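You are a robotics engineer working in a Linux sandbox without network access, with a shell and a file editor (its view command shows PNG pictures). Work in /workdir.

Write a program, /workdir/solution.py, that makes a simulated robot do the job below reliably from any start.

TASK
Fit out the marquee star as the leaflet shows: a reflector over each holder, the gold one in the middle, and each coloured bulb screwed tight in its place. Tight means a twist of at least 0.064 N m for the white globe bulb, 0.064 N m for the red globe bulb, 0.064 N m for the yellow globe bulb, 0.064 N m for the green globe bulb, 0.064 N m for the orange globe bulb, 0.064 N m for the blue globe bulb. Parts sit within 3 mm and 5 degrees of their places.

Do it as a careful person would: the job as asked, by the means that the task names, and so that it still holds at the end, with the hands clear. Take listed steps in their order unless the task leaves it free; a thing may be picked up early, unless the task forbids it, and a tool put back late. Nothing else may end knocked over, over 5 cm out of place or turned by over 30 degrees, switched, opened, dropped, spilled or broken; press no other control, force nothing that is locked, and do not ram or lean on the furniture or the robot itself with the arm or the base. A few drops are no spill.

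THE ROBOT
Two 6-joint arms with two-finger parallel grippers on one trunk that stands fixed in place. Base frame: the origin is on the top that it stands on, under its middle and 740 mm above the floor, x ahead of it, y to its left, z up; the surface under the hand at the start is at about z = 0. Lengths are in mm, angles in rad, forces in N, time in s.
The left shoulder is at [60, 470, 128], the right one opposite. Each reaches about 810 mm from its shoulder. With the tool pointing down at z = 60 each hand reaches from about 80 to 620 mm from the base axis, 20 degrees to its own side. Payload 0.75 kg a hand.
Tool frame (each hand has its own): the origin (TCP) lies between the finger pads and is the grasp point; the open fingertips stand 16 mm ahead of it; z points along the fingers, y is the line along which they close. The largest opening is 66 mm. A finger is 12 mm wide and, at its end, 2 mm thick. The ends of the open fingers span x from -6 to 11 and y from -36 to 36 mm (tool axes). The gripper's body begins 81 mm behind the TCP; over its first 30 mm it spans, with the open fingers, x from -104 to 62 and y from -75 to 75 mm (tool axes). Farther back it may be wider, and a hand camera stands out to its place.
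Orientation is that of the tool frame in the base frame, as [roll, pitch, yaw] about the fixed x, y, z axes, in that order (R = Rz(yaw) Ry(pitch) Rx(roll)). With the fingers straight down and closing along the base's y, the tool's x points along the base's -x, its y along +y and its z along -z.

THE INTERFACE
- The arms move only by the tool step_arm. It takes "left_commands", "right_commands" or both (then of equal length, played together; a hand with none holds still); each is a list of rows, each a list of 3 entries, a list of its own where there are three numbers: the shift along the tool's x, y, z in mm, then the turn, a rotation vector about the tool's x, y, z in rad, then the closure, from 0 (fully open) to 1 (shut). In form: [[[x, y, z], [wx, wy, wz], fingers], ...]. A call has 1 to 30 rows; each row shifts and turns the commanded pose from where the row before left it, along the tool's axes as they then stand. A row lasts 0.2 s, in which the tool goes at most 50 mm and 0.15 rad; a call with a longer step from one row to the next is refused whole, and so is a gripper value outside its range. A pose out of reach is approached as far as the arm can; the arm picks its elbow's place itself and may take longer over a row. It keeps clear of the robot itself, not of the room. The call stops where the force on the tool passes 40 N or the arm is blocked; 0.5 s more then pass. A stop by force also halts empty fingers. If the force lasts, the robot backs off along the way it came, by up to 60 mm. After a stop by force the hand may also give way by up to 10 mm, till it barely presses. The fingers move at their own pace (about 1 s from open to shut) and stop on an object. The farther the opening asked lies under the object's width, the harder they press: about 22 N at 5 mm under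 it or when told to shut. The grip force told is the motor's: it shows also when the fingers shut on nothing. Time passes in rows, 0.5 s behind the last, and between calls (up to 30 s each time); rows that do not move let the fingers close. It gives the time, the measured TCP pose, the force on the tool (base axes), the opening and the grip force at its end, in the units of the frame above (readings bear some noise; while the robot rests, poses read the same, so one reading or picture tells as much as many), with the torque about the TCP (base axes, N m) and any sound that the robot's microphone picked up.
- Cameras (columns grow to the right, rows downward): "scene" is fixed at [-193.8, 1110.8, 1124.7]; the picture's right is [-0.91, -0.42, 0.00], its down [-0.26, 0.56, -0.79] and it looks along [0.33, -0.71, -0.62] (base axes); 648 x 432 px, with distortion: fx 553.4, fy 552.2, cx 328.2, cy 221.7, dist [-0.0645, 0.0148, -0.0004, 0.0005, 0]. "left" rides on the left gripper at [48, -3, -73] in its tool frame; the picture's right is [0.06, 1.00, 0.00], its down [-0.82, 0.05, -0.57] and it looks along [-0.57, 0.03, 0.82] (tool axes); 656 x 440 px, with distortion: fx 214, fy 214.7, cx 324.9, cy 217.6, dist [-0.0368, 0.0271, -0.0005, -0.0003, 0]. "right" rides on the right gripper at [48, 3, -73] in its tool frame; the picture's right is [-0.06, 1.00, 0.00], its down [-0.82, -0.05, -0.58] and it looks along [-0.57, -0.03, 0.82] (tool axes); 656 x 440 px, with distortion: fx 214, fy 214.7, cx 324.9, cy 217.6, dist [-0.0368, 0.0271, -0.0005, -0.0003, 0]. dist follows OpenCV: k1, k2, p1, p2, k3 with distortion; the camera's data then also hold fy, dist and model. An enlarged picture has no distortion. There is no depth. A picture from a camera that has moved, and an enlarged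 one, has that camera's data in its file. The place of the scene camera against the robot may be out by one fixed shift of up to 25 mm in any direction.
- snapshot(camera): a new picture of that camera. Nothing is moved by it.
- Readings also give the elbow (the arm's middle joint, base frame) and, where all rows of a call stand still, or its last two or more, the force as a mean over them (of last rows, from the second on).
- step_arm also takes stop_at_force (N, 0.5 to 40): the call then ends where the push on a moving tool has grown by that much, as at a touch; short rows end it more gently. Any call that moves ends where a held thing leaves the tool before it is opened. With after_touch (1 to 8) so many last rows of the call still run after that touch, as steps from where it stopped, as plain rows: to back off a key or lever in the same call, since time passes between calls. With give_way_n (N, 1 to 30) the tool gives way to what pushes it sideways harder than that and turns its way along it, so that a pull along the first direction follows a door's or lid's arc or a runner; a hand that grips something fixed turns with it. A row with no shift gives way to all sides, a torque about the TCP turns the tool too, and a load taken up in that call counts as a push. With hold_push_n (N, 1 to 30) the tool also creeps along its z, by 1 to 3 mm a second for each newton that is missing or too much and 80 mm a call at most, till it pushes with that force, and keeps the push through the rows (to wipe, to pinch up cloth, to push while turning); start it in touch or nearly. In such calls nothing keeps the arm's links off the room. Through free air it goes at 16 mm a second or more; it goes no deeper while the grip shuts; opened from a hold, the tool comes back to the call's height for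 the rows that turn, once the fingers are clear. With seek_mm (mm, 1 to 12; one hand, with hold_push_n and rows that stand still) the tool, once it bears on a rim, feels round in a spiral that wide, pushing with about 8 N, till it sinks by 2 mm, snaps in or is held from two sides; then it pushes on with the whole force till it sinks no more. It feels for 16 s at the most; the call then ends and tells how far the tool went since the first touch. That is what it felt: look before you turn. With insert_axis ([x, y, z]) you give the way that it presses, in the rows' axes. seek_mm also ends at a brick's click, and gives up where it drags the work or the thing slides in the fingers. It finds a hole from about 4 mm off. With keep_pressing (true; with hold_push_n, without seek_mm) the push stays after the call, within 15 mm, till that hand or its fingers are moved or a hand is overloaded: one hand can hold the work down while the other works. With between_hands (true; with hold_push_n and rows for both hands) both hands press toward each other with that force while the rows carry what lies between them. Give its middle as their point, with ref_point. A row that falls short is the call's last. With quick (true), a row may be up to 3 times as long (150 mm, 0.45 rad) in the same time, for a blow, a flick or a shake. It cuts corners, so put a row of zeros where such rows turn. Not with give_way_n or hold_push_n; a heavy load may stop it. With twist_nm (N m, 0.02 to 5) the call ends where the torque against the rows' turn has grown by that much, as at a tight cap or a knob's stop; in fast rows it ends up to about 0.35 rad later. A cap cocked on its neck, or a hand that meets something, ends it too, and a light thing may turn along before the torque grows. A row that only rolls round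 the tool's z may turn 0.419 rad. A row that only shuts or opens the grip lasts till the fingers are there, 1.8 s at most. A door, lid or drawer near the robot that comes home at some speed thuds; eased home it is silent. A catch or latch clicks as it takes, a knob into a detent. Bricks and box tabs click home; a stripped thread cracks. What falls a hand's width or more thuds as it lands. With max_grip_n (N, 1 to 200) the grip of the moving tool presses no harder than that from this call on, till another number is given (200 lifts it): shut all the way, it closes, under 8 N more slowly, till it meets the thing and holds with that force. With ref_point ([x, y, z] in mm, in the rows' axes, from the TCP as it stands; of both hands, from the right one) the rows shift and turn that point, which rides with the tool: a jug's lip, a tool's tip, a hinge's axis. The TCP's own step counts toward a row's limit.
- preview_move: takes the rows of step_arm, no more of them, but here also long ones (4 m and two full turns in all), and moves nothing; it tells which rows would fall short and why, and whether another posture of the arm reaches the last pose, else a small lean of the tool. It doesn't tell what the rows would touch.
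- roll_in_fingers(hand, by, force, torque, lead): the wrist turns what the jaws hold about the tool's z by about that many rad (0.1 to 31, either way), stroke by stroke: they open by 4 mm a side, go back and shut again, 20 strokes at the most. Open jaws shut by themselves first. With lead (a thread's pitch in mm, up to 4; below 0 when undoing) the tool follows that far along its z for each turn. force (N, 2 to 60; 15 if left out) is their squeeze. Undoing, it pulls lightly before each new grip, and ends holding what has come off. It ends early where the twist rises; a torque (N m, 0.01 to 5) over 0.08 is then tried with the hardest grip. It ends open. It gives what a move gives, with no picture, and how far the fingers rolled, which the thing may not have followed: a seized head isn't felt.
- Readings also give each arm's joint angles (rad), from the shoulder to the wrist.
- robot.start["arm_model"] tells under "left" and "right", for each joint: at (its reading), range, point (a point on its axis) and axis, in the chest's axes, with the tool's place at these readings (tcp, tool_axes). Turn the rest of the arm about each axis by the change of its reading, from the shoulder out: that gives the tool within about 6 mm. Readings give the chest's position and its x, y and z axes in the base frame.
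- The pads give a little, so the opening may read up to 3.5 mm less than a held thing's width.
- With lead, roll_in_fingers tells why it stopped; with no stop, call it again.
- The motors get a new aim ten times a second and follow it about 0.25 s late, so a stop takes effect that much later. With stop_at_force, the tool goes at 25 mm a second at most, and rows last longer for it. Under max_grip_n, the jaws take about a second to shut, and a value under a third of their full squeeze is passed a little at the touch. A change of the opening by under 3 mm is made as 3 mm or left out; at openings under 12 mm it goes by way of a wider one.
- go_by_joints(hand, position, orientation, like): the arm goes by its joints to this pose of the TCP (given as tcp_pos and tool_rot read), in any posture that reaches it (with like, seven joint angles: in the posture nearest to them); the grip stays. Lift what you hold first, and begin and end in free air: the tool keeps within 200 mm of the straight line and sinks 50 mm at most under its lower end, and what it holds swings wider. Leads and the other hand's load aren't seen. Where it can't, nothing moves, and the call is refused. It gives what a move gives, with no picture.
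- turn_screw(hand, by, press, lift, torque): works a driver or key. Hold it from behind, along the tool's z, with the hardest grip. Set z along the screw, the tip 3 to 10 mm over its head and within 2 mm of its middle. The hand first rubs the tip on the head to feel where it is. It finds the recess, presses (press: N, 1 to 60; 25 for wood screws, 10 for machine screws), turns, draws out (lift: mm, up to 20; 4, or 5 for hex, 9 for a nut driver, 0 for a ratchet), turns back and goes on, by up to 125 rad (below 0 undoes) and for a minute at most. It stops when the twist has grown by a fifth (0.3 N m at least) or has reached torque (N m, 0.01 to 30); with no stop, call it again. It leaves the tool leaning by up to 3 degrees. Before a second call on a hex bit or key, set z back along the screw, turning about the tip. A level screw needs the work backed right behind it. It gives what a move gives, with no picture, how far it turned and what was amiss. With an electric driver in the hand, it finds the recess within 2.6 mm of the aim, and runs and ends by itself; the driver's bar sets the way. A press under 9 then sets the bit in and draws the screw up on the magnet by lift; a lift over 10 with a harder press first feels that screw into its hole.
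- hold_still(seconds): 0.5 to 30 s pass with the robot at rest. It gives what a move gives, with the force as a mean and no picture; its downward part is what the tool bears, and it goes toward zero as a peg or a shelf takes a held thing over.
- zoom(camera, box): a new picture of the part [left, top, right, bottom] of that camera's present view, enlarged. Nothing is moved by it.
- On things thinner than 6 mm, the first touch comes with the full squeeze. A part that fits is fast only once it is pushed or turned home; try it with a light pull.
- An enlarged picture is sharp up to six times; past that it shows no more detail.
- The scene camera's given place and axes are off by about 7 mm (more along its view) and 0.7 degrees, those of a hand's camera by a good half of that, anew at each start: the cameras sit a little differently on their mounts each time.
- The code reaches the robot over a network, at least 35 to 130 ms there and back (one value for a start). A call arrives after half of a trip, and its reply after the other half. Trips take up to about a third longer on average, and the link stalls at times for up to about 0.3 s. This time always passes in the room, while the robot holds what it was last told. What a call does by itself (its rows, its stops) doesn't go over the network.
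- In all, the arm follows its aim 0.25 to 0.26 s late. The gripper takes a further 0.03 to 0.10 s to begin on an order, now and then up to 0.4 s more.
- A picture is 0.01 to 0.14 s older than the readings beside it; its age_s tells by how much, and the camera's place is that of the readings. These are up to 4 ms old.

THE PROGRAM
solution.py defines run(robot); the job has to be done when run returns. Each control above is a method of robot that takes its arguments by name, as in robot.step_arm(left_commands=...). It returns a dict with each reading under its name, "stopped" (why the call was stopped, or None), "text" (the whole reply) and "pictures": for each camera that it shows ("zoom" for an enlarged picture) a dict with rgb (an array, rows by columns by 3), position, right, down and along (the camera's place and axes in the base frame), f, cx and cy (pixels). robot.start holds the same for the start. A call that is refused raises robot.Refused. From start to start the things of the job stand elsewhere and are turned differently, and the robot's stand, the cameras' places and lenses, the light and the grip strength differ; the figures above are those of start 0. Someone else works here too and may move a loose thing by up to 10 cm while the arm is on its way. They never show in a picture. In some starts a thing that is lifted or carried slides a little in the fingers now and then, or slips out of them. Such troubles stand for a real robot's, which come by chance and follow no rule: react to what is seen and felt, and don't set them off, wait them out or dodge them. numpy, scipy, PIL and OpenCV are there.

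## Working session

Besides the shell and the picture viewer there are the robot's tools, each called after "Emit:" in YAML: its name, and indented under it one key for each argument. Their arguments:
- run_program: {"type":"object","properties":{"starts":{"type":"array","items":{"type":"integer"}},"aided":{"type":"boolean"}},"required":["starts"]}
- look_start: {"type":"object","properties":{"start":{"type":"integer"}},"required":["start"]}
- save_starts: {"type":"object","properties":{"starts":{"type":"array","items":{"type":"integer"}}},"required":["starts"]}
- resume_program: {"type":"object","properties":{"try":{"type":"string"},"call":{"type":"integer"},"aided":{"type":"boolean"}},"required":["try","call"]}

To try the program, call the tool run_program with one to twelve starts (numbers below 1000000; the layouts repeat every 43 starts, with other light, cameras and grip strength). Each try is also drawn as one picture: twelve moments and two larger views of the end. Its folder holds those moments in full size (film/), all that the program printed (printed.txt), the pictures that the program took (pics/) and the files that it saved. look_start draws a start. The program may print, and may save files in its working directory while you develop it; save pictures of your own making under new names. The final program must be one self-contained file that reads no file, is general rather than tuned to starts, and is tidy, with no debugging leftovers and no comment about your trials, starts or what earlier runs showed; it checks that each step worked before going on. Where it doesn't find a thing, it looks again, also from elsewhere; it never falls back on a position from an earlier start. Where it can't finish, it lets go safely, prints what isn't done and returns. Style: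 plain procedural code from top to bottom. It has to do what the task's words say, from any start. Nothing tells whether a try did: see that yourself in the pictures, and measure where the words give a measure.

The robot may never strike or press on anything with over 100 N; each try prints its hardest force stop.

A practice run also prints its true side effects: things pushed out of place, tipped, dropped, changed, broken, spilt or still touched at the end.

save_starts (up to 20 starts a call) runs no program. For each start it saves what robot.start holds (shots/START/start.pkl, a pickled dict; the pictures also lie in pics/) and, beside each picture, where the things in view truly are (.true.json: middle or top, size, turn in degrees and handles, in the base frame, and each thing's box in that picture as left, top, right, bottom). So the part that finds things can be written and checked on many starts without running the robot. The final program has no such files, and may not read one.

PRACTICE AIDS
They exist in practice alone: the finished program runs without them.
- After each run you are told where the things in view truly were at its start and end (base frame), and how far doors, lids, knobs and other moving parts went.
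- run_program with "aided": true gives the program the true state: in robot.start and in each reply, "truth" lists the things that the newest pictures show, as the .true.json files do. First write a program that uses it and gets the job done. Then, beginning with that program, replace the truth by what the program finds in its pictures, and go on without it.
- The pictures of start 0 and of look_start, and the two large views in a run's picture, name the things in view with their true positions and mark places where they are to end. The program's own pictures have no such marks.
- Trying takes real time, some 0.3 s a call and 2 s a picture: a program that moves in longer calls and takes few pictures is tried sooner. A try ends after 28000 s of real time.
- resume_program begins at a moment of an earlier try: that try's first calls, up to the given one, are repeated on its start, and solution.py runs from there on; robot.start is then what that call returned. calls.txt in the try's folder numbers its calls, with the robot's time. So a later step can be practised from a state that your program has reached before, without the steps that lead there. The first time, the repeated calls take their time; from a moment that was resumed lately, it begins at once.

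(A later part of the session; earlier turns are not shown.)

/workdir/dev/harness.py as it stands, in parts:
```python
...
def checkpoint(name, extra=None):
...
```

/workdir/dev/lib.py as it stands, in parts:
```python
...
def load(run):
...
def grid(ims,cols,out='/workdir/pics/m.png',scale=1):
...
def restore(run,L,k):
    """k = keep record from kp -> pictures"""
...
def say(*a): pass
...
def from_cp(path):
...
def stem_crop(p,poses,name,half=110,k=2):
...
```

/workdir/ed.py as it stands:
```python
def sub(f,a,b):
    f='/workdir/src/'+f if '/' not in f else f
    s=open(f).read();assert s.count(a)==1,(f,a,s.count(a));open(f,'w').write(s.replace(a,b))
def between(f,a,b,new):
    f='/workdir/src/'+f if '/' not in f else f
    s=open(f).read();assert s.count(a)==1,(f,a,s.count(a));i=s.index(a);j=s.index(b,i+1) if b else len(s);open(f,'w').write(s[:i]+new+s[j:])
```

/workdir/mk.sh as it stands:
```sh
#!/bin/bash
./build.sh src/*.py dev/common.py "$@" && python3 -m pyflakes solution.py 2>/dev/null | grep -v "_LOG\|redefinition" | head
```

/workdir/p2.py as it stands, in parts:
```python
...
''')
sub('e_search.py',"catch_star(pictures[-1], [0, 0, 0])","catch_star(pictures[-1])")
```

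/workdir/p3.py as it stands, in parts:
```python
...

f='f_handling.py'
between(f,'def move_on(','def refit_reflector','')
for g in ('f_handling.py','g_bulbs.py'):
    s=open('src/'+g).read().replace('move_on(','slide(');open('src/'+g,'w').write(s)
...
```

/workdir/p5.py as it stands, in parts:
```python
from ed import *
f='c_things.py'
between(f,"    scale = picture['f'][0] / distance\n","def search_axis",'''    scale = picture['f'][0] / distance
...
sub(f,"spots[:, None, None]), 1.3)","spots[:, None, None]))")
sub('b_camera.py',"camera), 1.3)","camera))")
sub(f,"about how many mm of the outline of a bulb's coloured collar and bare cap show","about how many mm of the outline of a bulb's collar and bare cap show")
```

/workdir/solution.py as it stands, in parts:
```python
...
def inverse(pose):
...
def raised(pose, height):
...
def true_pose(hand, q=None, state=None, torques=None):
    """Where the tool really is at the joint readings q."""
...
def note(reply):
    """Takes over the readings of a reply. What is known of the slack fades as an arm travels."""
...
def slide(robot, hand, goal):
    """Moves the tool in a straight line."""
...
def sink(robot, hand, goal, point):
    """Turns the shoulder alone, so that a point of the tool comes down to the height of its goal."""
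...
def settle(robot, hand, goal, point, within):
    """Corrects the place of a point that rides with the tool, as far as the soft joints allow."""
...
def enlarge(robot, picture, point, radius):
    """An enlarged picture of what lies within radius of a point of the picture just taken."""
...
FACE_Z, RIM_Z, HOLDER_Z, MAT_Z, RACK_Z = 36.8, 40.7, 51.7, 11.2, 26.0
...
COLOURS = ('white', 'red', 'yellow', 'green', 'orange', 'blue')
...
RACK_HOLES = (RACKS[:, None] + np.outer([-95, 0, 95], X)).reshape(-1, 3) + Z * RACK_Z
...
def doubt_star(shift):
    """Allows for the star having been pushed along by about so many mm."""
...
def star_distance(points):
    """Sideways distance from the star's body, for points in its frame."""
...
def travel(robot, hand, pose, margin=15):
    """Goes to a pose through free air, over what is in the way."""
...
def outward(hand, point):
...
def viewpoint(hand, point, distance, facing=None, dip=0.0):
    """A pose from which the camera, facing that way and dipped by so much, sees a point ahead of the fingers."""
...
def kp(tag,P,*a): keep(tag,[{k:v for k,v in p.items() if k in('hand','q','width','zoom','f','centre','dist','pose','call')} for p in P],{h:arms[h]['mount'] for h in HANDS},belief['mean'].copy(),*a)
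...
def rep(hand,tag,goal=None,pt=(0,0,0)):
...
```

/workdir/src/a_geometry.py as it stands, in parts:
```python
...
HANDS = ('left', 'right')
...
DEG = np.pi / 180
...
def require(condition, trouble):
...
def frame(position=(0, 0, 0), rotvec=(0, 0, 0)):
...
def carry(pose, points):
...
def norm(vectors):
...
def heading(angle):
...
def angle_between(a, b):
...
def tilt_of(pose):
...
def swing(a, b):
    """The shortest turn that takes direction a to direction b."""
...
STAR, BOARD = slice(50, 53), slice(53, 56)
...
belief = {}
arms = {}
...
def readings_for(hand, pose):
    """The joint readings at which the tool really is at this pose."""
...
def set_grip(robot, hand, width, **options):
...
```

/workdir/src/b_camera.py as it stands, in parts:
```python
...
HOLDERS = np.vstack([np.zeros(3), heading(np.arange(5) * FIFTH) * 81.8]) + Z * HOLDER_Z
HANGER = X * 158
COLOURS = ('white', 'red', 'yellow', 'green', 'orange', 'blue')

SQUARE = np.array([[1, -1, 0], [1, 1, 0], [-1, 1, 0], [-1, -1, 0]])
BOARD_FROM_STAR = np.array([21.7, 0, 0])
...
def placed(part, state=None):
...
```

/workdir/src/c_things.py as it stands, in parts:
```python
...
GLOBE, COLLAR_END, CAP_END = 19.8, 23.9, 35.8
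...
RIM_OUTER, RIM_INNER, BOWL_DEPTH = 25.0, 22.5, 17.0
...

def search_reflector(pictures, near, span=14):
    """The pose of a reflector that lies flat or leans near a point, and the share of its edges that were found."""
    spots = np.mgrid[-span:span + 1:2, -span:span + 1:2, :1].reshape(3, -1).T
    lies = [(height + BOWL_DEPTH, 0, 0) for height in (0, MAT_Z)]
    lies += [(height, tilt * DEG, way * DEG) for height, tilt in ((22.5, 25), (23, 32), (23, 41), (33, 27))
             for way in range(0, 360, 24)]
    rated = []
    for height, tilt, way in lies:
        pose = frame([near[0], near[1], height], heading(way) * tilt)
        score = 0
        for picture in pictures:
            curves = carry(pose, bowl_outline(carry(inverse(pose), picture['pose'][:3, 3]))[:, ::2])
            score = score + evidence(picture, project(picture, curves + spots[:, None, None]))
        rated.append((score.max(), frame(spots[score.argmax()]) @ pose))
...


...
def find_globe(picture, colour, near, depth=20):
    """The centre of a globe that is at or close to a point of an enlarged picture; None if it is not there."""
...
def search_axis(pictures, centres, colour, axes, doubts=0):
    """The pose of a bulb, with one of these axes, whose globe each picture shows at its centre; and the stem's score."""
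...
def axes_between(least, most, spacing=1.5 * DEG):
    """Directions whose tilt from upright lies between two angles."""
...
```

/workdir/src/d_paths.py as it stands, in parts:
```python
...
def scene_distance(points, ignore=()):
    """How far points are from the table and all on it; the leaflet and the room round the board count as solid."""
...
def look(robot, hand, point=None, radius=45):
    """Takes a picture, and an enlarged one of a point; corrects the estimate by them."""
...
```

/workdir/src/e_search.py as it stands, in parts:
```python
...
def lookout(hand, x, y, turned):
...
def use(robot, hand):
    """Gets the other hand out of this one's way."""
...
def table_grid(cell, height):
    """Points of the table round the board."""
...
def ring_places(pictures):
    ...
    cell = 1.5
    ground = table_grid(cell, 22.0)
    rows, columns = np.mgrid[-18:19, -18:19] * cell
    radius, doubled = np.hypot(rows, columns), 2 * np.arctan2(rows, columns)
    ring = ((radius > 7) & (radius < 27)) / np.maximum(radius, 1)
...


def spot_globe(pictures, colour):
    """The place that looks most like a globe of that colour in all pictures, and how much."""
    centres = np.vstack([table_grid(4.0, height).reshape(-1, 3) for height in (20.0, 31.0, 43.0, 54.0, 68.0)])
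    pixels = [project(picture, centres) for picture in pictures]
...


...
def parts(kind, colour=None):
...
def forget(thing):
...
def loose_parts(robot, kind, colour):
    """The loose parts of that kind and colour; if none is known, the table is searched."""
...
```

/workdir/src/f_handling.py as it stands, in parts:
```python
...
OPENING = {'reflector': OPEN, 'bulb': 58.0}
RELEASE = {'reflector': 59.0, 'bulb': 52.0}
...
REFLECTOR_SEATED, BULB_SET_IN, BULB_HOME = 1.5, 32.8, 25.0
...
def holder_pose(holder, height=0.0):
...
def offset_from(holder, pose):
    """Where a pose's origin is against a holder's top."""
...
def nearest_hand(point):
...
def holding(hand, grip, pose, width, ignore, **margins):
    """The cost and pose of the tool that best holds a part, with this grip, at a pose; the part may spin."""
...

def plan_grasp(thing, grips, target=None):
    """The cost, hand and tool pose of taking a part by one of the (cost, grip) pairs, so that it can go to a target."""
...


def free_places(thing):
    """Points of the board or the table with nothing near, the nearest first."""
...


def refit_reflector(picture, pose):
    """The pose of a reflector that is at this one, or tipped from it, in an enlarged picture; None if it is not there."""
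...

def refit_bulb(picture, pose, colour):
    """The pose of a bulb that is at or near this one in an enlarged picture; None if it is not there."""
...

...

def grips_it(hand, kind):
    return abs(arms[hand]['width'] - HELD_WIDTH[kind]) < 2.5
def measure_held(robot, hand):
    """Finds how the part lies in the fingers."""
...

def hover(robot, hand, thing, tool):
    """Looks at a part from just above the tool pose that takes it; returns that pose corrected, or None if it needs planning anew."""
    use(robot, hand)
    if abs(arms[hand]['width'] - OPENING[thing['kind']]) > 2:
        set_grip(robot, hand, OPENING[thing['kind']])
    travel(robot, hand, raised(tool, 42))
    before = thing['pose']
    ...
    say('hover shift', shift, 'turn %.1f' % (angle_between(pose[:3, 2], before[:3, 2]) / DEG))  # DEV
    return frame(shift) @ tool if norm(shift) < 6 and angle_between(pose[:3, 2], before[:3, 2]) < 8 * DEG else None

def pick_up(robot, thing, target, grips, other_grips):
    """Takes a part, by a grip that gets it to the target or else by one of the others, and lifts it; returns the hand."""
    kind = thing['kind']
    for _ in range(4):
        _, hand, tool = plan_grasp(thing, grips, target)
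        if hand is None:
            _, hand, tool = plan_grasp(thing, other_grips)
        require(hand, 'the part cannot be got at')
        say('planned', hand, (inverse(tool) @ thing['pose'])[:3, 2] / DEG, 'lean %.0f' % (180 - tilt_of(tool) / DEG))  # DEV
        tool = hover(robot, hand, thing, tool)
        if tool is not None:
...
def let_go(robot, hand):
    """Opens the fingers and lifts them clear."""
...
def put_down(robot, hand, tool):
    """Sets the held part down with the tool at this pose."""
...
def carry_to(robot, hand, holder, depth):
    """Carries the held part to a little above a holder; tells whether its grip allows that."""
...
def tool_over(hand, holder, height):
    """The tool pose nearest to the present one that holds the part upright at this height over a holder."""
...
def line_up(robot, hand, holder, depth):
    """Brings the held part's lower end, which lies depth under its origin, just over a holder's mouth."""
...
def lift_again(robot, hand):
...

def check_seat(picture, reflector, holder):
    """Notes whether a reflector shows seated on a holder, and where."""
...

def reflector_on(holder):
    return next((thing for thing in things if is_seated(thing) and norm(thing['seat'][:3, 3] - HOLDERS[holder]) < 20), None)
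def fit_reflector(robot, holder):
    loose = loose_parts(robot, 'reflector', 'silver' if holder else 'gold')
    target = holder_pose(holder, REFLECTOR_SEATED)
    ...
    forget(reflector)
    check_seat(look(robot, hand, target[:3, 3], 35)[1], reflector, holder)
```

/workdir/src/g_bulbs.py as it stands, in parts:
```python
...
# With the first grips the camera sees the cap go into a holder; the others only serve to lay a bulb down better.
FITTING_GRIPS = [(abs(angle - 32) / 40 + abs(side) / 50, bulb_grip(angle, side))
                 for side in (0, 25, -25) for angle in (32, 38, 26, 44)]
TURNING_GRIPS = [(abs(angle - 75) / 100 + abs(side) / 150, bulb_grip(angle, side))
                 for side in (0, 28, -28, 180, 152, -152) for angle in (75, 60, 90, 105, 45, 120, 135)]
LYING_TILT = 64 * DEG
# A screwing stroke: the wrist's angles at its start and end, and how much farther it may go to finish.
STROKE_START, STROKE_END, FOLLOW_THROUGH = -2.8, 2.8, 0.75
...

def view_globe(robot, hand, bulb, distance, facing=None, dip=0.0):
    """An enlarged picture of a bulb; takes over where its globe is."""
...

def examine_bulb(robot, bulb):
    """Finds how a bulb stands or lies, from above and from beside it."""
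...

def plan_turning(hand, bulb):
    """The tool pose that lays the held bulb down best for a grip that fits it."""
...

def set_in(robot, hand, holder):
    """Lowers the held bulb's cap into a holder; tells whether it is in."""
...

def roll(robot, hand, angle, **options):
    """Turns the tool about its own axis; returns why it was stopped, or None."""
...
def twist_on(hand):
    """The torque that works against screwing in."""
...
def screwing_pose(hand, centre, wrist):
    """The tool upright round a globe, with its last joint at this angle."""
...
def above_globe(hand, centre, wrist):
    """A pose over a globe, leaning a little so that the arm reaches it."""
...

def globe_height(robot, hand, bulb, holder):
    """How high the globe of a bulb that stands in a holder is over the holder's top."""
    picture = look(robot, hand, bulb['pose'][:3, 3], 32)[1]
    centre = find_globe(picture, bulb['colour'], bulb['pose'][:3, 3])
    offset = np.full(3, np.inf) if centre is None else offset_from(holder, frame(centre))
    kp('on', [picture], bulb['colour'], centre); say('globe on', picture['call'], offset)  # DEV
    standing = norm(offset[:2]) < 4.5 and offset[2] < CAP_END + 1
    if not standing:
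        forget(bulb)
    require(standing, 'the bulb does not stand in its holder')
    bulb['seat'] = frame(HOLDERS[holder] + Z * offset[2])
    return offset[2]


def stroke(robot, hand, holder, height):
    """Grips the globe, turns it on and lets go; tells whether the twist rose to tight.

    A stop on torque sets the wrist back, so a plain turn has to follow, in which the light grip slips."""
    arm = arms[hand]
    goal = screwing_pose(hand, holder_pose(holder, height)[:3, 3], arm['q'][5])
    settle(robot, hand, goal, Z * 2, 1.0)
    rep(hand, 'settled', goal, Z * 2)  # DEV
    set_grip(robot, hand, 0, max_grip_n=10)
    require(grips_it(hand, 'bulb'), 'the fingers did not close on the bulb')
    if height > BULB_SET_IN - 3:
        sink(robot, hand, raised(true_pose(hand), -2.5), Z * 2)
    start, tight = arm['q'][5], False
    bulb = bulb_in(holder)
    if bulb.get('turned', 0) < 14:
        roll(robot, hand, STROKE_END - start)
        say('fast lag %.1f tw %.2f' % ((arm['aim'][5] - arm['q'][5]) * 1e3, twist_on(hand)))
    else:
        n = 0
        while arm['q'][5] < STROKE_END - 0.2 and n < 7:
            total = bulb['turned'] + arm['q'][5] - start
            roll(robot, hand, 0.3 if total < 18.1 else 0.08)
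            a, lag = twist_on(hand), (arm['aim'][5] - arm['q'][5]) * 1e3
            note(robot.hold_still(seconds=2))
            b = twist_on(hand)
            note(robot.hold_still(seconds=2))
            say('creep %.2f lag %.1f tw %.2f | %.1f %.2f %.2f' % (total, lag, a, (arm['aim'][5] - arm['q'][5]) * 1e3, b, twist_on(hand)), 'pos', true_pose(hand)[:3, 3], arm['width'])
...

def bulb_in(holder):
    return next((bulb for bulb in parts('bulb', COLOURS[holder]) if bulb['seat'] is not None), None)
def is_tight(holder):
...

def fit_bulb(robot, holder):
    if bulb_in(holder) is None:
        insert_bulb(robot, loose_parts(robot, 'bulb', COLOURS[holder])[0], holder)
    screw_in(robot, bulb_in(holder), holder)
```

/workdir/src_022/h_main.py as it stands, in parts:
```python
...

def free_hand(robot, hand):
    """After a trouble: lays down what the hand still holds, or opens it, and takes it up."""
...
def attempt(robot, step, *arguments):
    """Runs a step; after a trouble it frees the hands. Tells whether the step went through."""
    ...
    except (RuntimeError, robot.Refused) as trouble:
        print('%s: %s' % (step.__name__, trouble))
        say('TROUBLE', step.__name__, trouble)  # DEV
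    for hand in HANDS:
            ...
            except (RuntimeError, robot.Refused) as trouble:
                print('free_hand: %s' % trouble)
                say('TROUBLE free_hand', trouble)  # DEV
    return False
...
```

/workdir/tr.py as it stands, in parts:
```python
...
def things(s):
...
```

View /workdir/pics/m.png

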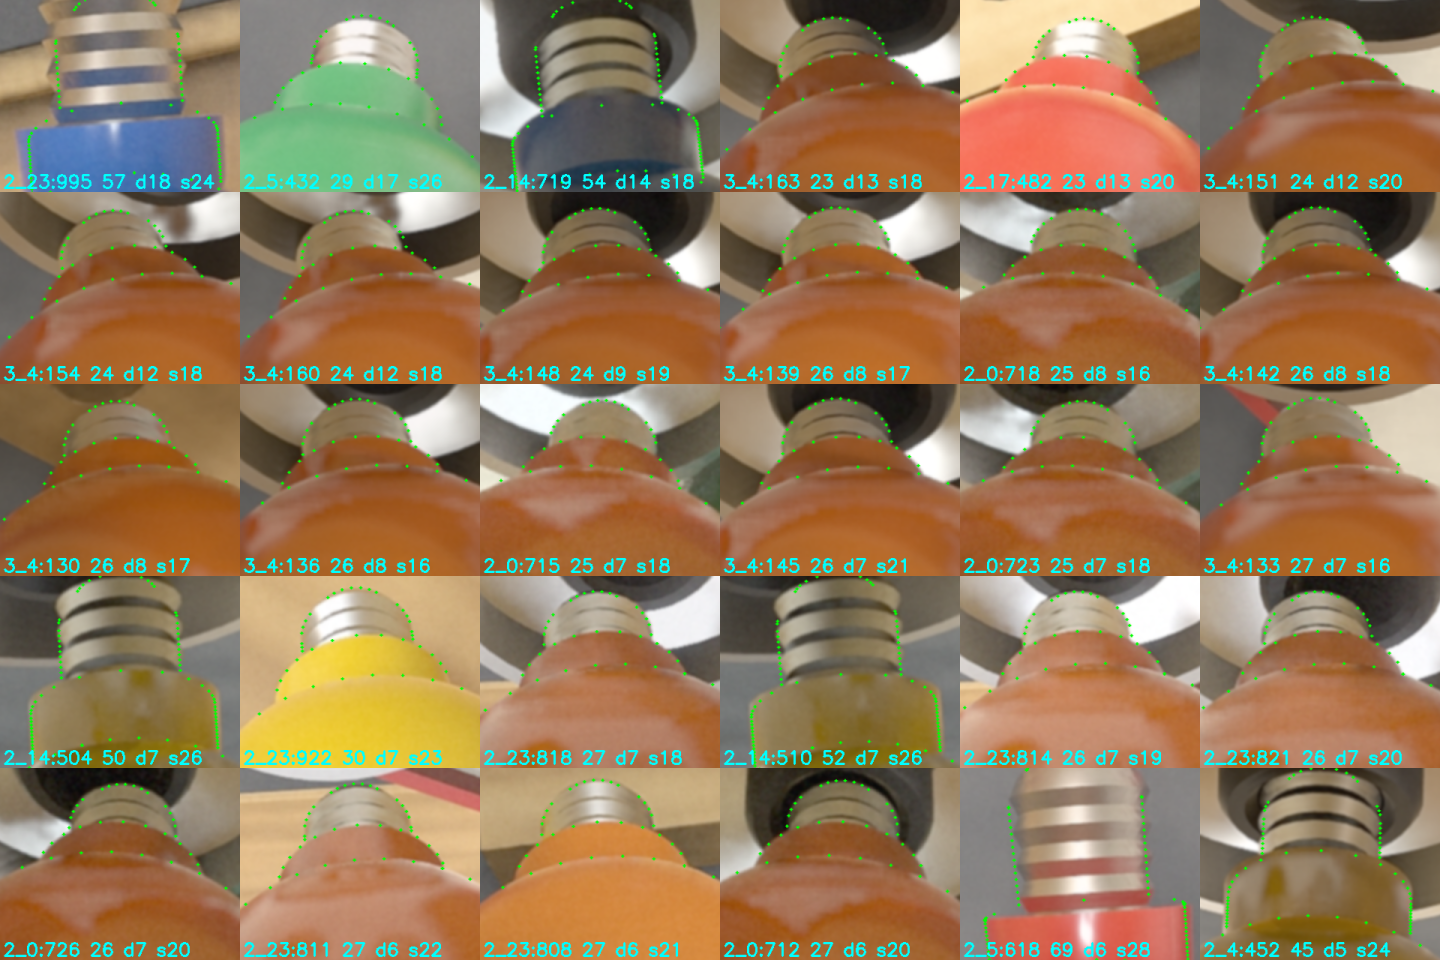

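```bash
cd /workdir && cat > t52.py <<'EOF'
exec(open('dev/lib.py').read())
import re,time
ims=[];R=[];t0=time.time()
for r in sorted(glob.glob('runs/022_*')):
    run,st,L,K=load(r[5:]);G=[k for k in K if k[1]=='globe']
    for l in open(run+'/out.txt'):
        m=re.match(r'\[(\d+) \d+\] lies .* tilt (\S+) way (\S+)',l)
        if not m: continue
        g=[k for k in G if k[0]<=int(m[1])][-2:];P=[restore(run,L,k)[1] for k in g];C=[k[7] for k in g];colour=g[0][5]
        t,w=float(m[2])*DEG,float(m[3])*DEG;old=heading(np.array(w))*np.sin(t)+Z*np.cos(t)
        pose,s=search_axis(P,C,colour,axes_between(40*DEG,150*DEG));d=angle_between(pose[:3,2],old)/DEG
        one=[search_axis([p],[c],colour,axes_between(40*DEG,150*DEG)) for p,c in zip(P,C)]
        print(r[14:],m[1],colour,'z %.0f tilt %s>%.0f d %.0f s %.0f'%(C[1][2],m[2],tilt_of(pose)/DEG,d,s),['%.0f/%.0f'%(angle_between(o[0][:3,2],pose[:3,2])/DEG,o[1]) for o in one])
        if d>7:
            for p,c in zip(P,C): ims.append(stem_crop(p,[frame(c-pose[:3,3])@pose,frame(c)@swing(Z,old)],r[14:]+':'+m[1],80))
if ims: grid(ims[:24],6,scale=.75)
EOF
python3 t52.py
```

```text
0 274 white z 20 tilt 90>88 d 2 s 62 ['2/31', '0/32']
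0 295 white z 20 tilt 63>63 d 0 s 47 ['151/23', '1/34']
0 422 green z 54 tilt 128>126 d 3 s 51 ['1/30', '2/24']
0 429 red z 32 tilt 98>97 d 2 s 46 ['2/21', '2/29']
0 451 red z 31 tilt 64>64 d 1 s 60 ['1/33', '0/28']
0 513 red z 31 tilt 133>133 d 0 s 46 ['1/22', '1/25']
0 533 red z 31 tilt 90>88 d 2 s 58 ['2/27', '1/34']
0 582 yellow z 32 tilt 89>89 d 0 s 69 ['0/38', '0/31']
0 604 yellow z 22 tilt 63>63 d 0 s 66 ['2/34', '0/33']
0 647 orange z 29 tilt 90>90 d 1 s 57 ['1/34', '3/29']
0 690 orange z 31 tilt 63>63 d 1 s 53 ['0/27', '0/28']
0 737 blue z 17 tilt 87>84 d 4 s 47 ['3/25', '8/29']
0 774 blue z 17 tilt 88>84 d 5 s 49 ['2/26', '0/27']
0 821 red z 32 tilt 63>63 d 0 s 52 ['0/25', '0/27']
0 972 yellow z 56 tilt 55>109 d 107 s 19 ['47/11', '0/18']
0 980 yellow z 56 tilt 137>129 d 8 s 18 ['2/19', '77/12']
0 987 green z 56 tilt 129>130 d 1 s 56 ['14/35', '0/22']
0 994 green z 55 tilt 127>129 d 3 s 63 ['10/37', '0/27']
0 1001 blue z 18 tilt 89>88 d 1 s 49 ['6/20', '1/32']
14 454 yellow z 31 tilt 89>89 d 0 s 66 ['1/28', '0/38']
14 475 yellow z 32 tilt 64>63 d 1 s 61 ['1/31', '0/31']
14 538 yellow z 32 tilt 109>64 d 49 s 49 ['0/27', '0/22']
14 586 green z 28 tilt 96>105 d 13 s 41 ['1/20', '1/23']
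14 593 green z 29 tilt 99>106 d 11 s 44 ['13/28', '17/23']
14 626 blue z 18 tilt 88>88 d 1 s 46 ['4/25', '0/24']
14 680 green z 29 tilt 100>106 d 8 s 40 ['26/23', '2/24']
14 687 green z 28 tilt 101>104 d 4 s 44 ['10/26', '1/23']
14 694 blue z 18 tilt 64>64 d 0 s 44 ['2/22', '0/25']
14 767 blue z 54 tilt 78>67 d 143 s 16 ['140/29', '4/12']
14 978 green z 29 tilt 100>93 d 8 s 52 ['1/29', '13/28']
14 985 green z 29 tilt 100>96 d 5 s 50 ['14/26', '10/28']
14 1192 green z 30 tilt 82>95 d 16 s 44 ['2/24', '6/24']
14 1199 green z 29 tilt 100>95 d 6 s 51 ['11/28', '10/27']
17 382 white z 33 tilt 64>64 d 0 s 51 ['1/33', '125/23']
17 474 red z 31 tilt 73>63 d 14 s 53 ['1/21', '0/32']
17 568 yellow z 32 tilt 63>63 d 0 s 63 ['0/34', '0/29']
23 480 white z 21 tilt 64>64 d 1 s 65 ['1/32', '0/33']
23 491 white z 20 tilt 56>63 d 8 s 63 ['7/34', '0/31']
23 655 green z 31 tilt 129>128 d 2 s 52 ['3/32', '2/27']
23 678 green z 32 tilt 89>89 d 0 s 63 ['9/37', '0/35']
23 699 green z 32 tilt 63>66 d 3 s 64 ['3/39', '3/27']
23 779 orange z 29 tilt 90>92 d 2 s 68 ['1/36', '0/34']
23 800 orange z 32 tilt 68>64 d 5 s 69 ['4/36', '0/33']
23 912 yellow z 20 tilt 71>64 d 8 s 11 ['0/6', '11/6']
23 987 blue z 19 tilt 88>88 d 1 s 38 ['8/19', '0/26']
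23 1008 blue z 18 tilt 65>65 d 1 s 52 ['1/24', '0/28']
23 1163 orange z 20 tilt 89>64 d 43 s 10 ['119/8', '57/4']
4 204 white z 20 tilt 64>63 d 1 s 64 ['0/33', '0/31']
4 343 red z 33 tilt 64>64 d 0 s 67 ['1/39', '2/31']
4 422 yellow z 31 tilt 90>89 d 1 s 56 ['1/30', '2/27']
4 531 green z 30 tilt 101>99 d 3 s 43 ['3/27', '11/24']
4 552 green z 32 tilt 89>88 d 2 s 61 ['7/29', '0/34']
4 646 green z 32 tilt 64>64 d 1 s 52 ['8/31', '0/25']
4 654 blue z 19 tilt 65>65 d 1 s 56 ['1/28', '0/29']
4 663 blue z 19 tilt 65>65 d 0 s 58 ['1/29', '1/30']
4 697 green z 32 tilt 64>63 d 1 s 52 ['4/29', '1/25']
4 704 green z 32 tilt 64>64 d 1 s 55 ['6/35', '0/27']
4 712 blue z 19 tilt 65>65 d 0 s 56 ['1/28', '0/29']
4 720 blue z 21 tilt 64>63 d 1 s 55 ['3/28', '0/30']
4 729 green z 32 tilt 64>64 d 1 s 52 ['6/31', '0/27']
4 736 green z 32 tilt 64>64 d 1 s 60 ['5/34', '0/28']
4 744 blue z 19 tilt 62>65 d 3 s 57 ['1/29', '0/28']
4 752 blue z 19 tilt 65>65 d 0 s 57 ['1/27', '1/29']
4 804 green z 32 tilt 64>64 d 1 s 53 ['5/32', '0/26']
4 811 green z 32 tilt 64>64 d 1 s 58 ['5/33', '0/27']
4 819 blue z 19 tilt 65>65 d 1 s 56 ['1/28', '0/30']
4 827 blue z 20 tilt 64>63 d 1 s 58 ['3/28', '0/30']
5 296 white z 21 tilt 89>90 d 1 s 64 ['6/36', '2/34']
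5 317 white z 21 tilt 63>63 d 1 s 65 ['0/33', '0/33']
5 422 green z 32 tilt 79>64 d 17 s 45 ['1/24', '0/24']
5 584 red z 31 tilt 130>129 d 1 s 66 ['1/38', '1/28']
5 610 red z 32 tilt 89>89 d 1 s 61 ['1/28', '0/35']
5 631 red z 32 tilt 64>64 d 0 s 50 ['0/25', '0/25']
5 707 yellow z 31 tilt 89>82 d 9 s 59 ['5/35', '2/28']
5 729 yellow z 32 tilt 89>88 d 1 s 72 ['2/43', '2/32']
5 751 yellow z 31 tilt 64>64 d 0 s 64 ['0/32', '0/32']
5 817 blue z 17 tilt 90>85 d 7 s 54 ['7/31', '8/32']
5 842 blue z 20 tilt 64>64 d 0 s 53 ['2/28', '2/28']
```

```bash
cd /workdir && python3 - <<'EOF'
from tr import *
T=things(14)
print([t for t in T if 'green' in t['name']][0]); print([t for t in T if 'gold' in t['name']][0])
EOF
grep -l "plan_grasp" t*.py; grep -h " lies" runs/022_start14/out.txt | sed -n '4,5p'
```

```text
{'name': 'green globe bulb', 'centre': [534.0, -212.0, 31.0], 'size': [39.0, 39.0, 55.0], 'yaw': 57.0, 'tilt': 103, 'foot_top_z': [0.0, 62.0], 'box': [303, 153, 317, 167]}
{'name': 'gold reflector', 'centre': [203.0, 304.0, 15.0], 'size': [50.0, 50.0, 17.0], 'yaw': -46.0, 'tilt': 27, 'foot_top_z': [-9.0, 39.0], 'box': [253, 346, 276, 370]}
[586 675] lies [ 537.5  -221.86   28.55] tilt 96 way -49 [ 66  96  54 108]
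[593 682] lies [ 538.15 -221.52   28.92] tilt 99 way -45 [ 46  96  73 104]
```

```bash
cd /workdir && cat > p6.py <<'EOF'
from ed import *
f='f_handling.py'
between(f,'def plan_grasp(','def free_places','''def plan_grasp(thing, grips, target=None, cramped=False):
    """The cost, hand, tool pose and opening for taking a part by one of the (cost, grip) pairs, on its way to a target."""
    kind, best = thing['kind'], (np.inf, None, None, None)
    width, least = (RELEASE[kind], 2) if cramped else (OPENING[kind], 6)
    for hand in HANDS:
        for cost, grip in grips:
            if cost >= best[0]:
                continue
            more, tool = holding(hand, grip, thing['pose'], width, [thing], least=least)
            if tool is not None and target is not None:
                more += holding(hand, grip, target, RELEASE[kind], [thing])[0]
            if cost + more < best[0]:
                best = (cost + more, hand, tool, width)
    return best


''')
between(f,'def refit_bulb(','def grips_it','''def refit_bulb(picture, bulb):
    """The pose of a bulb that is about where it is believed to be; None if it is not there. Notes whether its stem shows."""
    pose = bulb['pose']
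    centre = find_globe(picture, bulb['colour'], pose[:3, 3])
    if centre is None:
        return None
    axes = axes_between(0, 55 * DEG)
    found, score = search_axis([picture], [centre], bulb['colour'], axes @ pose[:3, :3].T, 15 * np.arccos(axes[:, 2]))
    say('refit', picture['call'], 'score %.0f turned %.1f' % (score, angle_between(found[:3, 2], pose[:3, 2]) / DEG))  # DEV
    bulb['stem_shows'] = score > 11
    return found if bulb['stem_shows'] else frame(centre - pose[:3, 3]) @ pose


def refit(picture, thing):
    return refit_reflector(picture, thing['pose']) if thing['kind'] == 'reflector' else refit_bulb(picture, thing)


''')
sub(f,"def hover(robot, hand, thing, tool):","def hover(robot, hand, thing, tool, width):")
sub(f,'''    if abs(arms[hand]['width'] - OPENING[thing['kind']]) > 2:
        set_grip(robot, hand, OPENING[thing['kind']])
''','''    if abs(arms[hand]['width'] - width) > 2:
        set_grip(robot, hand, width)
''')
sub(f,"before[:3, 2]) < 8 * DEG else None","before[:3, 2]) < 10 * DEG else None")
between(f,"        _, hand, tool = plan_grasp(thing, grips, target)\n","        require(hand,",'''        for wishes in ((grips, target), (other_grips, None), (other_grips, None, True)):
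            _, hand, tool, width = plan_grasp(thing, *wishes)
            if hand is not None:
                break
''')
sub(f,"tool = hover(robot, hand, thing, tool)","tool = hover(robot, hand, thing, tool, width)")
sub(f,"'lean %.0f' % (180 - tilt_of(tool) / DEG))  # DEV","'lean %.0f' % (180 - tilt_of(tool) / DEG), width)  # DEV")
between(f,'def check_seat(','def reflector_on','''def sits_on(picture, holder):
    """Whether an enlarged picture shows a reflector seated on a holder."""
    pose = refit_reflector(picture, holder_pose(holder, REFLECTOR_SEATED))
    if pose is None:
        return False
    offset = offset_from(holder, pose)
    say('seated', holder, offset, '%.1f' % (tilt_of(pose) / DEG))  # DEV
    return norm(offset[:2]) < 2.8 and offset[2] < REFLECTOR_SEATED + 2.8 and tilt_of(pose) < 4.5 * DEG


def note_seated(holder):
    seat = frame(HOLDERS[holder] + Z * REFLECTOR_SEATED)
    things.append({'kind': 'reflector', 'colour': METALS[holder], 'pose': placed(STAR) @ seat, 'seat': seat})


''')
sub(f,"'silver' if holder else 'gold')","METALS[holder])")
sub(f,"    check_seat(look(robot, hand, target[:3, 3], 35)[1], reflector, holder)","""    require(sits_on(look(robot, hand, target[:3, 3], 35)[1], holder), 'the reflector is not seated')
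    note_seated(holder)""")
sub('b_camera.py',"COLOURS = ('white', 'red', 'yellow', 'green', 'orange', 'blue')\n","COLOURS = ('white', 'red', 'yellow', 'green', 'orange', 'blue')\nMETALS = ('gold',) + ('silver',) * 5\n")

f='g_bulbs.py'
sub(f,"for angle in (32, 38, 26, 44)]","for angle in (34, 39, 28, 43)]")
sub(f,"abs(angle - 32) / 40","abs(angle - 34) / 40")
sub(f,"for side in (0, 28, -28, 180, 152, -152) for","for side in (0, 22, -22, 42, -42, 180, 158, -158, 138, -138) for")
EOF
python3 p6.py; cat > t53.py <<'EOF'
exec(open('dev/lib.py').read())
from tr import things as truth
import time
things=[]
from_cp('022_start4/cp_65');belief['mean'][:50]=0
for h in HANDS: arms[h]['q']=readings_for(h,lookout(h,230,330,30))
belief['mean'][STAR]=[352.3,-47,0];belief['mean'][BOARD]=[374,-47,0]
seen=set()
for s in range(int(sys.argv[1]),int(sys.argv[2])):
    T=truth(s);st=[t for t in T if t['name']=='marquee star'][0]['centre'];d=np.array([376,-47,0])-np.array(st)*[1,1,0]
    B=[t for t in T if 'bulb' in t['name']]
    for t in B:
        if t['tilt']<20: continue
        things[:]=[];[note_seated(h) for h in range(6)]
        things+= [{'kind':'bulb','pose':frame(np.array(o['centre'])+d+Z*4),'seat':None} for o in B if o is not t]
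        res='';t0=time.time()
        for way in range(0,360,45):
            ax=heading(np.array(way*DEG))*np.sin(t['tilt']*DEG)+Z*np.cos(t['tilt']*DEG)
            b={'kind':'bulb','pose':frame(np.array(t['centre'])+d+8*ax)@swing(Z,ax),'seat':None}
            if scene_distance(b['pose'][:3,3][None])[0]<15 or scene_distance(carry(b['pose'],-Z*32)[None])[0]<1: res+='.';continue
            res+='T' if plan_grasp(b,TURNING_GRIPS)[1] else 'c' if plan_grasp(b,TURNING_GRIPS,None,True)[1] else 'X'
        if 'X' in res or 'c' in res or 'T' not in res: print(s,t['name'][0],np.array(t['centre'])+d,t['tilt'],res,'%.0fs'%(time.time()-t0),flush=True)
EOF
(timeout 560 python3 t53.py 0 15 > o1.txt 2>&1 &) ; timeout 560 python3 t53.py 15 30 > o2.txt 2>&1; sleep 10; cat o1.txt o2.txt
```

```text
6 w [ 305. -451.   19.] 90 TTTcTTTT 5s
6 g [ 532. -155.   31.] 101 TTcTTTcT 5s
11 g [ 524. -250.   30.] 90 TTTTTTcT 5s
14 g [ 534. -212.   31.] 103 TTcTTTcT 6s
16 r [ 395. -225.   30.] 90 cTTTc... 5s
22 r [ 335. -226.   31.] 90 cTTTc... 5s
22 g [ 468. -225.   30.] 90 cTTTc... 5s
27 r [ 358. -222.   30.] 90 cTTTcTTT 6s
```

```bash
cd /workdir && python3 - <<'EOF'
import glob,re
for f in sorted(glob.glob('runs/022*/out.txt')):
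    s=''
    for l in open(f):
        if '=== fit_bulb' in l:
            if s: print(f[14:17],s)
            s=''
        m=re.search(r'globe on \d+ \[(.*)\]',l)
        if m: v=m[1].split();s+=' h%.1f'%float(v[2])
        m=re.search(r'\] stroke (\S+)',l)
        if m: s+=' s'+m[1][:3]
        m=re.search(r'\] twist (\S+)',l)
        if m: s+=' T'+m[1]
    if s: print(f[14:17],s)
EOF
```

```text
0/o  h34.0 h32.9 s4.8 h31.0 s4.8 h29.1 s4.8 h26.2 s4.3 T0.23 h25.0
0/o  h32.7 h32.6 s4.9 h30.6 s4.8 h29.0 s4.8 h26.8 s4.3 T0.27 h25.2
14/  h35.0 h33.4 s4.8 h31.1 s4.8 h29.1 s4.8 h27.4 s4.4 T0.17 h25.7
14/  h32.4 h32.5 s4.8 h30.7 s4.8 h28.9 s4.8 h27.0 s4.5 T0.24 h25.3
14/  h32.1 h31.1 s4.9 h29.2 s4.9 h27.6 s4.8 h24.9 s4.1 T0.23 h24.6
14/  h32.6 h32.6
14/  hinf
17/  h33.9 h33.2 s4.8 h31.1 s4.8 h29.2 s4.8 h27.3 s4.3 T0.24 h25.2
17/  h33.3 h32.5 s4.8 h30.5 s4.8 h28.3 s4.8 h26.5 s4.4 T0.32 h25.1
17/  h32.9 h32.8 s4.8 h30.7 s4.8 h28.7 s4.8 h26.6 s4.2 T0.23 h24.7
17/  h32.4 h32.6
17/  h32.9 h33.0 s4.8 h30.8 s4.8 h27.8 s4.8 h27.0 s4.3 T0.31 h25.0
17/  h34.1 h32.5 s4.8 h30.7 s4.8 h28.7 s4.8 h26.6 s4.3 T0.27 h25.5
23/  h33.9 h32.9 s4.8 h30.8 s4.8 h27.6 s4.8 h26.9 s4.4 T0.23 h25.0
23/  h33.8 h32.8 s4.8 h30.3 s4.8 h28.2 s4.8 h27.7 s4.3 T0.28 h25.1
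23/  h33.0 h32.8 s4.8 h30.0 s4.8 h28.5 s4.8 h26.6 s4.2 T0.29 h25.0
23/  h32.9 h32.5 s4.8 h30.6 s4.8 h28.5 s4.8 h26.6 s4.3 T0.37 h25.1
23/  h33.4 h32.6 s4.8 h31.1 s4.8 h28.8 s4.8 h27.0 s4.2 T0.22 h25.4
4/o  h33.5 h32.9 s4.8 h30.5 s4.8 h28.7 s4.8 h26.8 s4.3 T0.24 h25.3
4/o  h34.3 h33.0 s4.8 h30.3 s4.8 h28.9 s4.8 h26.5 s4.4 T0.20 h24.5
4/o  h33.4 h32.1 s4.8 h30.6 s4.8 h28.0 s4.8 h26.5 s4.3 T0.28 h25.1
4/o  h33.4 h32.5 s4.8 h30.4 s4.8 h28.7 s4.8 h26.9 s4.5 T0.06 hinf
4/o  h20.4 h20.4 s4.8 h20.0 s4.8 h20.4 s4.8 h20.3 s4.8 hinf
5/o  h33.8 h33.0 s4.8 h31.1 s4.8 h29.0 s4.8 h27.0 s4.3 T0.15 h25.4 s0.1 T0.16 h25.4
5/o  h33.3 h33.1 s4.8 h30.1 s4.8 h29.0 s4.8 h26.4 s4.4 T0.14 h25.5 s0.1 T0.08 h24.9 s0.1 T0.14 h26.2 s0.1 T0.21 h25.7
5/o  hinf
5/o  h33.3 h32.6 s4.8 h28.8 s4.8 h28.6 s4.8 h26.7 s4.4 T0.27 h25.4
5/o  h33.0 h32.5 s4.8 h30.5 s4.8 h28.5 s4.8 h26.6 s4.3 T0.20 h25.5
5/o  h32.9 h33.1 s4.8 h29.8 s4.8 h28.8 s4.8 h27.0 s4.3 T0.19 h24.8
```

```bash
cd /workdir && cat > p7.py <<'EOF'
from ed import *
f='g_bulbs.py'
between(f,"# A screwing stroke:","def view_globe",'''# The wrist's angles at the start and the end of a screwing stroke.
STROKE_START, STROKE_END = -2.8, 2.8
# The twist that has to show on a tight bulb (N m): twice what is asked, as the wrist's friction shows in it too.
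TWIST_TIGHT = 0.128


''')
between(f,"def examine_bulb(","def plan_turning",'''def note_standing(bulb, centre):
    """Notes and tells whether a bulb, with its globe at this centre, stands in its holder."""
    holder = COLOURS.index(bulb['colour'])
    offset = offset_from(holder, frame(centre))
    say('globe on', offset)  # DEV
    standing = norm(offset[:2]) < 4.5 and BULB_HOME - 2.8 < offset[2] < CAP_END + 0.5
    bulb.update(pose=frame(centre), seat=frame(HOLDERS[holder] + Z * offset[2]) if standing else None)
    return standing


def examine_bulb(robot, bulb):
    """Finds how a bulb stands or lies, from above and from beside it."""
    hand = nearest_hand(bulb['pose'][:3, 3])
    use(robot, hand)
    views = [view_globe(robot, hand, bulb, 70)]
    centre = views[0][1]
    if note_standing(bulb, centre) or norm(carry(placed(BOARD), RACK_HOLES + Z * COLLAR_END) - centre).min() < 7:
        return
    axes, out = axes_between((48 if centre[2] < 40 else 8) * DEG, 150 * DEG), outward(hand, centre)
    bulb['pose'] = search_axis(*zip(*views), bulb['colour'], axes)[0]
    across = (np.arctan2(*bulb['pose'][1::-1, 2]) - out) % np.pi - np.pi / 2
    for facing in (across, across - np.copysign(1.2, across), across - np.copysign(2.4, across)):
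        views.append(view_globe(robot, hand, bulb, 55, out + facing, 20 * DEG))
        bulb['pose'], score = search_axis(*zip(*views), bulb['colour'], axes)
        say('lies', bulb['pose'][:3, 3], 'tilt %.0f way %.0f' % (tilt_of(bulb['pose']) / DEG, np.arctan2(*bulb['pose'][1::-1, 2]) / DEG), 'score %.0f' % score)  # DEV
        if score > 32:
            return


''')
between(f,"def set_in(","def roll(",'''def is_fitting(bulb):
    """Whether the held bulb lies so in the fingers that the camera can guide its cap."""
    cap = -bulb['grip'][:3, 2]
    return bulb['stem_shows'] and cap[0] > 0.3 and cap[2] > 0.64


def set_in(robot, hand, holder):
    """Lowers the held bulb's cap into a holder; tells whether it is in."""
    bulb = arms[hand]['held']
    require(is_fitting(bulb), 'the bulb has turned in the fingers')
    line_up(robot, hand, holder, CAP_END)
    for _ in range(3):
        sink(robot, hand, tool_over(hand, holder, BULB_SET_IN - 2.5), carry(bulb['grip'], -Z * CAP_END))
        doubt_star(0.3)
        measure_held(robot, hand)
        globe, tip = offset_from(holder, bulb['pose']), offset_from(holder, bulb['pose'] @ frame(-Z * CAP_END))
        say('set in: globe', globe, 'tip', tip)  # DEV
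        if norm(tip[:2]) > 2.5 or tilt_of(bulb['pose']) > 9 * DEG:
            return False
        if globe[2] < BULB_SET_IN + 1.3:
            return True
    return False


def insert_bulb(robot, bulb, holder):
    """Takes a bulb to its holder and leaves it standing there, laying it down first if its grip does not serve."""
    for _ in range(4):
        examine_bulb(robot, bulb)
        if bulb['seat'] is not None:
            return
        hand = pick_up(robot, bulb, holder_pose(holder, BULB_SET_IN), FITTING_GRIPS, TURNING_GRIPS)
        if is_fitting(bulb) and carry_to(robot, hand, holder, CAP_END):
            break
        put_down(robot, hand, plan_turning(hand, bulb))
    else:
        raise RuntimeError('the bulb could not be taken by a grip that fits it')
    for _ in range(4):
        if set_in(robot, hand, holder):
            break
        lift_again(robot, hand)
    else:
        raise RuntimeError('the cap did not go into its holder')
    let_go(robot, hand)
    bulb['seat'] = frame(HOLDERS[holder] + Z * BULB_SET_IN)


''')
between(f,"def globe_height(","def bulb_in(",'''def globe_height(robot, hand, bulb, holder):
    """How high the globe of a bulb that stands in a holder is over the holder's top."""
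    picture = look(robot, hand, bulb['pose'][:3, 3], 32)[1]
    centre = find_globe(picture, bulb['colour'], bulb['pose'][:3, 3])
    kp('on', [picture], bulb['colour'], centre)  # DEV
    bulb['seat'] = None
    require(centre is not None and note_standing(bulb, centre), 'the bulb does not stand in its holder')
    return offset_from(holder, bulb['pose'])[2]


def tighten(robot, hand):
    """Turns on in small steps, so that the fingers never slip and drag the star; tells whether the twist rose to tight."""
    twists = [TWIST_TIGHT]
    for _ in range(40):
        if arms[hand]['q'][5] > STROKE_END - 0.2:
            break
        roll(robot, hand, 0.25 if twists[0] < 0.45 * TWIST_TIGHT else 0.1)
        twists = [twist_on(hand)]
        while np.mean(twists) > 0.85 * TWIST_TIGHT and len(twists) < 5:
            note(robot.hold_still(seconds=0.5))
            twists.append(twist_on(hand))
        say('creep %.2f' % arms[hand]['q'][5], np.array(twists)) if len(twists) > 1 else 0  # DEV
        if np.mean(twists) > TWIST_TIGHT:
            say('twist %.2f' % np.mean(twists))  # DEV
            return True
    return False


def stroke(robot, hand, holder, height):
    """Grips the globe, turns it on and lets go; tells whether it got tight. A cap that binds early is turned back."""
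    arm, tight = arms[hand], False
    goal = screwing_pose(hand, holder_pose(holder, height)[:3, 3], arm['q'][5])
    settle(robot, hand, goal, Z * 2, 1.0)
    rep(hand, 'settled', goal, Z * 2)  # DEV
    set_grip(robot, hand, 0, max_grip_n=13)
    require(grips_it(hand, 'bulb'), 'the fingers did not close on the bulb')
    if height > BULB_SET_IN - 1.2:
        sink(robot, hand, raised(true_pose(hand), -2.5), Z * 2)
    if height < BULB_HOME + 2.8:
        tight = tighten(robot, hand)
    elif roll(robot, hand, STROKE_END - arm['q'][5], twist_nm=TWIST_TIGHT):
        roll(robot, hand, max(STROKE_START - arm['q'][5], -2.0))
    rep(hand, 'stroke')  # DEV
    set_grip(robot, hand, RELEASE['bulb'])
    doubt_star(0.7)
    return tight


def screw_in(robot, bulb, holder):
    """Screws a bulb home stroke by stroke, until the twist has risen and the globe is all the way down."""
    centre = holder_pose(holder, BULB_SET_IN)[:3, 3]
    hand = max(HANDS, key=lambda hand: readings_for(hand, screwing_pose(hand, centre, 0))[2])
    use(robot, hand)
    set_grip(robot, hand, RELEASE['bulb'])
    travel(robot, hand, above_globe(hand, centre, STROKE_START))
    height = globe_height(robot, hand, bulb, holder)
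    slide(robot, hand, screwing_pose(hand, holder_pose(holder, height + 2)[:3, 3], STROKE_START))
    for _ in range(10):
        height = globe_height(robot, hand, bulb, holder)
        if stroke(robot, hand, holder, height) and globe_height(robot, hand, bulb, holder) < BULB_HOME + 2:
            bulb['tight'] = True
            break
        roll(robot, hand, STROKE_START - arms[hand]['q'][5])
    slide(robot, hand, above_globe(hand, bulb['pose'][:3, 3], arms[hand]['q'][5]))
    require(bulb.get('tight'), 'the bulb did not get tight')


''')
between(f,"def fit_bulb(",None,'''def fit_bulb(robot, holder):
    if bulb_in(holder) is None:
        bulb = loose_parts(robot, 'bulb', COLOURS[holder])[0]
        covered = any(norm(offset_from(holder, other['pose'])) < 55 for other in parts('bulb'))
        if not covered and not inspect_holder(robot, holder):
            forget(reflector_on(holder))
            raise RuntimeError('the reflector has left its holder')
        insert_bulb(robot, bulb, holder)
    screw_in(robot, bulb_in(holder), holder)
''')

f='f_handling.py'
sub(f,'''def note_seated(holder):''','''def inspect_holder(robot, holder):
    """Looks down at a holder, from several sides if need be; tells whether a reflector sits on it."""
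    hand = nearest_hand(holder_pose(holder)[:3, 3])
    use(robot, hand)
    for facing in (0, 1.2, -1.2):
        place = holder_pose(holder)[:3, 3]
        pose = viewpoint(hand, place, 75, outward(hand, place) + facing)
        if pose is not None:
            travel(robot, hand, pose)
            picture = look(robot, hand)[0]
            if sits_on(enlarge(robot, picture, holder_pose(holder)[:3, 3], 35), holder):
                return True
    return False


def note_seated(holder):''')
sub(f,"""    require(sits_on(look(robot, hand, target[:3, 3], 35)[1], holder), 'the reflector is not seated')
""","""    picture = look(robot, hand, holder_pose(holder)[:3, 3], 35)[1]
    require(sits_on(picture, holder) or inspect_holder(robot, holder), 'the reflector is not seated')
""")
sub(f,'''    use(robot, hand)
    if abs(arms[hand]['width'] - width) > 2:''','''    require(arms[hand]['held'] is None, 'the hand is not free')
    use(robot, hand)
    if abs(arms[hand]['width'] - width) > 2:''')

f='c_things.py'
between(f,"    lies = [(height + BOWL_DEPTH, 0, 0) for","    rated = []\n    for height, tilt, way",'''    floors, leans = ((FACE_Z, HOLDER_Z), LEANS_ON_STAR) if near[2] > 45 else ((0, MAT_Z), LEANS_ON_BOARD)
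    lies = [(floor + BOWL_DEPTH, 0, 0) for floor in floors]
    lies += [(height, tilt * DEG, way * DEG) for height, tilt in leans for way in range(0, 360, 24)]
''')
sub(f,'''def search_reflector(''','''# Heights and tilts (degrees) at which a reflector comes to rest against something.
LEANS_ON_BOARD, LEANS_ON_STAR = ((22.5, 25), (23, 32), (23, 41), (33, 27), (36, 45)), ((56, 12), (59, 27), (63, 16), (63, 40))


def search_reflector(''')
f='e_search.py'
sub(f,'''    ground = table_grid(cell, 22.0)
''','''    ground = table_grid(cell, 22.0)
    ground[star_distance(carry(inverse(placed(STAR)), ground)) < 5, 2] = FACE_Z + BOWL_DEPTH
''')
sub(f,"(20.0, 31.0, 43.0, 54.0, 68.0)","(20.0, 31.0, 43.0, 55.0, 68.0, 81.0)")
f='h_main.py'
between(f,"        for _ in range(4):\n            for holder in (0, 5","    for hand in HANDS:\n        attempt(robot, park",'''        for round_ in range(ROUNDS):
            for holder in (0, 5, 1, 4, 2, 3):
                for _ in range(2):
                    if reflector_on(holder) is None:
                        attempt(robot, fit_reflector, holder)
                        checkpoint('%d' % len(_LOG))  # DEV
            if round_ < 2 and sum(map(is_seated, things)) < len(HOLDERS):
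                continue
            for holder in sorted(range(len(HOLDERS)), key=bulb_order):
                for _ in range(2):
                    if reflector_on(holder) is not None and not is_tight(holder):
                        attempt(robot, fit_bulb, holder)
                        checkpoint('%d' % len(_LOG))  # DEV
''')
sub(f,"def free_hand(","ROUNDS = 5\n\n\ndef free_hand(")
sub(f,"        print('%s: %s' % (step.__name__, trouble))\n","        print('%s: %s' % (step.__name__, trouble))  # FINAL\n")
sub(f,"                print('free_hand: %s' % trouble)\n","                print('free_hand: %s' % trouble)  # FINAL\n")
EOF
python3 p7.py; cat > build.sh <<'EOF'
#!/bin/bash
# build.sh files... -> solution.py (dev build with harness)
cat "$@" dev/harness.py | grep -v '# FINAL$' > solution.py
python3 -m py_compile solution.py
EOF
cat > dev/x1.py <<'EOF'

ROUNDS = 2
EOF
./mk.sh dev/x1.py; grep -n "stem_shows\|'adrift'" src/*.py | cut -c1-110
```

```text
src/a_geometry.py:204:    arm['adrift'] = True
src/a_geometry.py:214:    arm['adrift'] = False
src/d_paths.py:100:    if arm['adrift']:
src/f_handling.py:87:    bulb['stem_shows'] = score > 11
src/f_handling.py:88:    return found if bulb['stem_shows'] else frame(centre - pose[:3, 3]) @ pose
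src/g_bulbs.py:88:    return bulb['stem_shows'] and cap[0] > 0.3 and cap[2] > 0.64
```

```bash
cd /workdir && python3 - <<'EOF'
from ed import *
sub('g_bulbs.py',"""    if height > BULB_SET_IN - 1.2:
        sink(robot, hand, raised(true_pose(hand), -2.5), Z * 2)
""","""    sink(robot, hand, raised(true_pose(hand), -2.5), Z * 2)
""")
EOF
./mk.sh dev/x1.py
```

```text
(no output)
```

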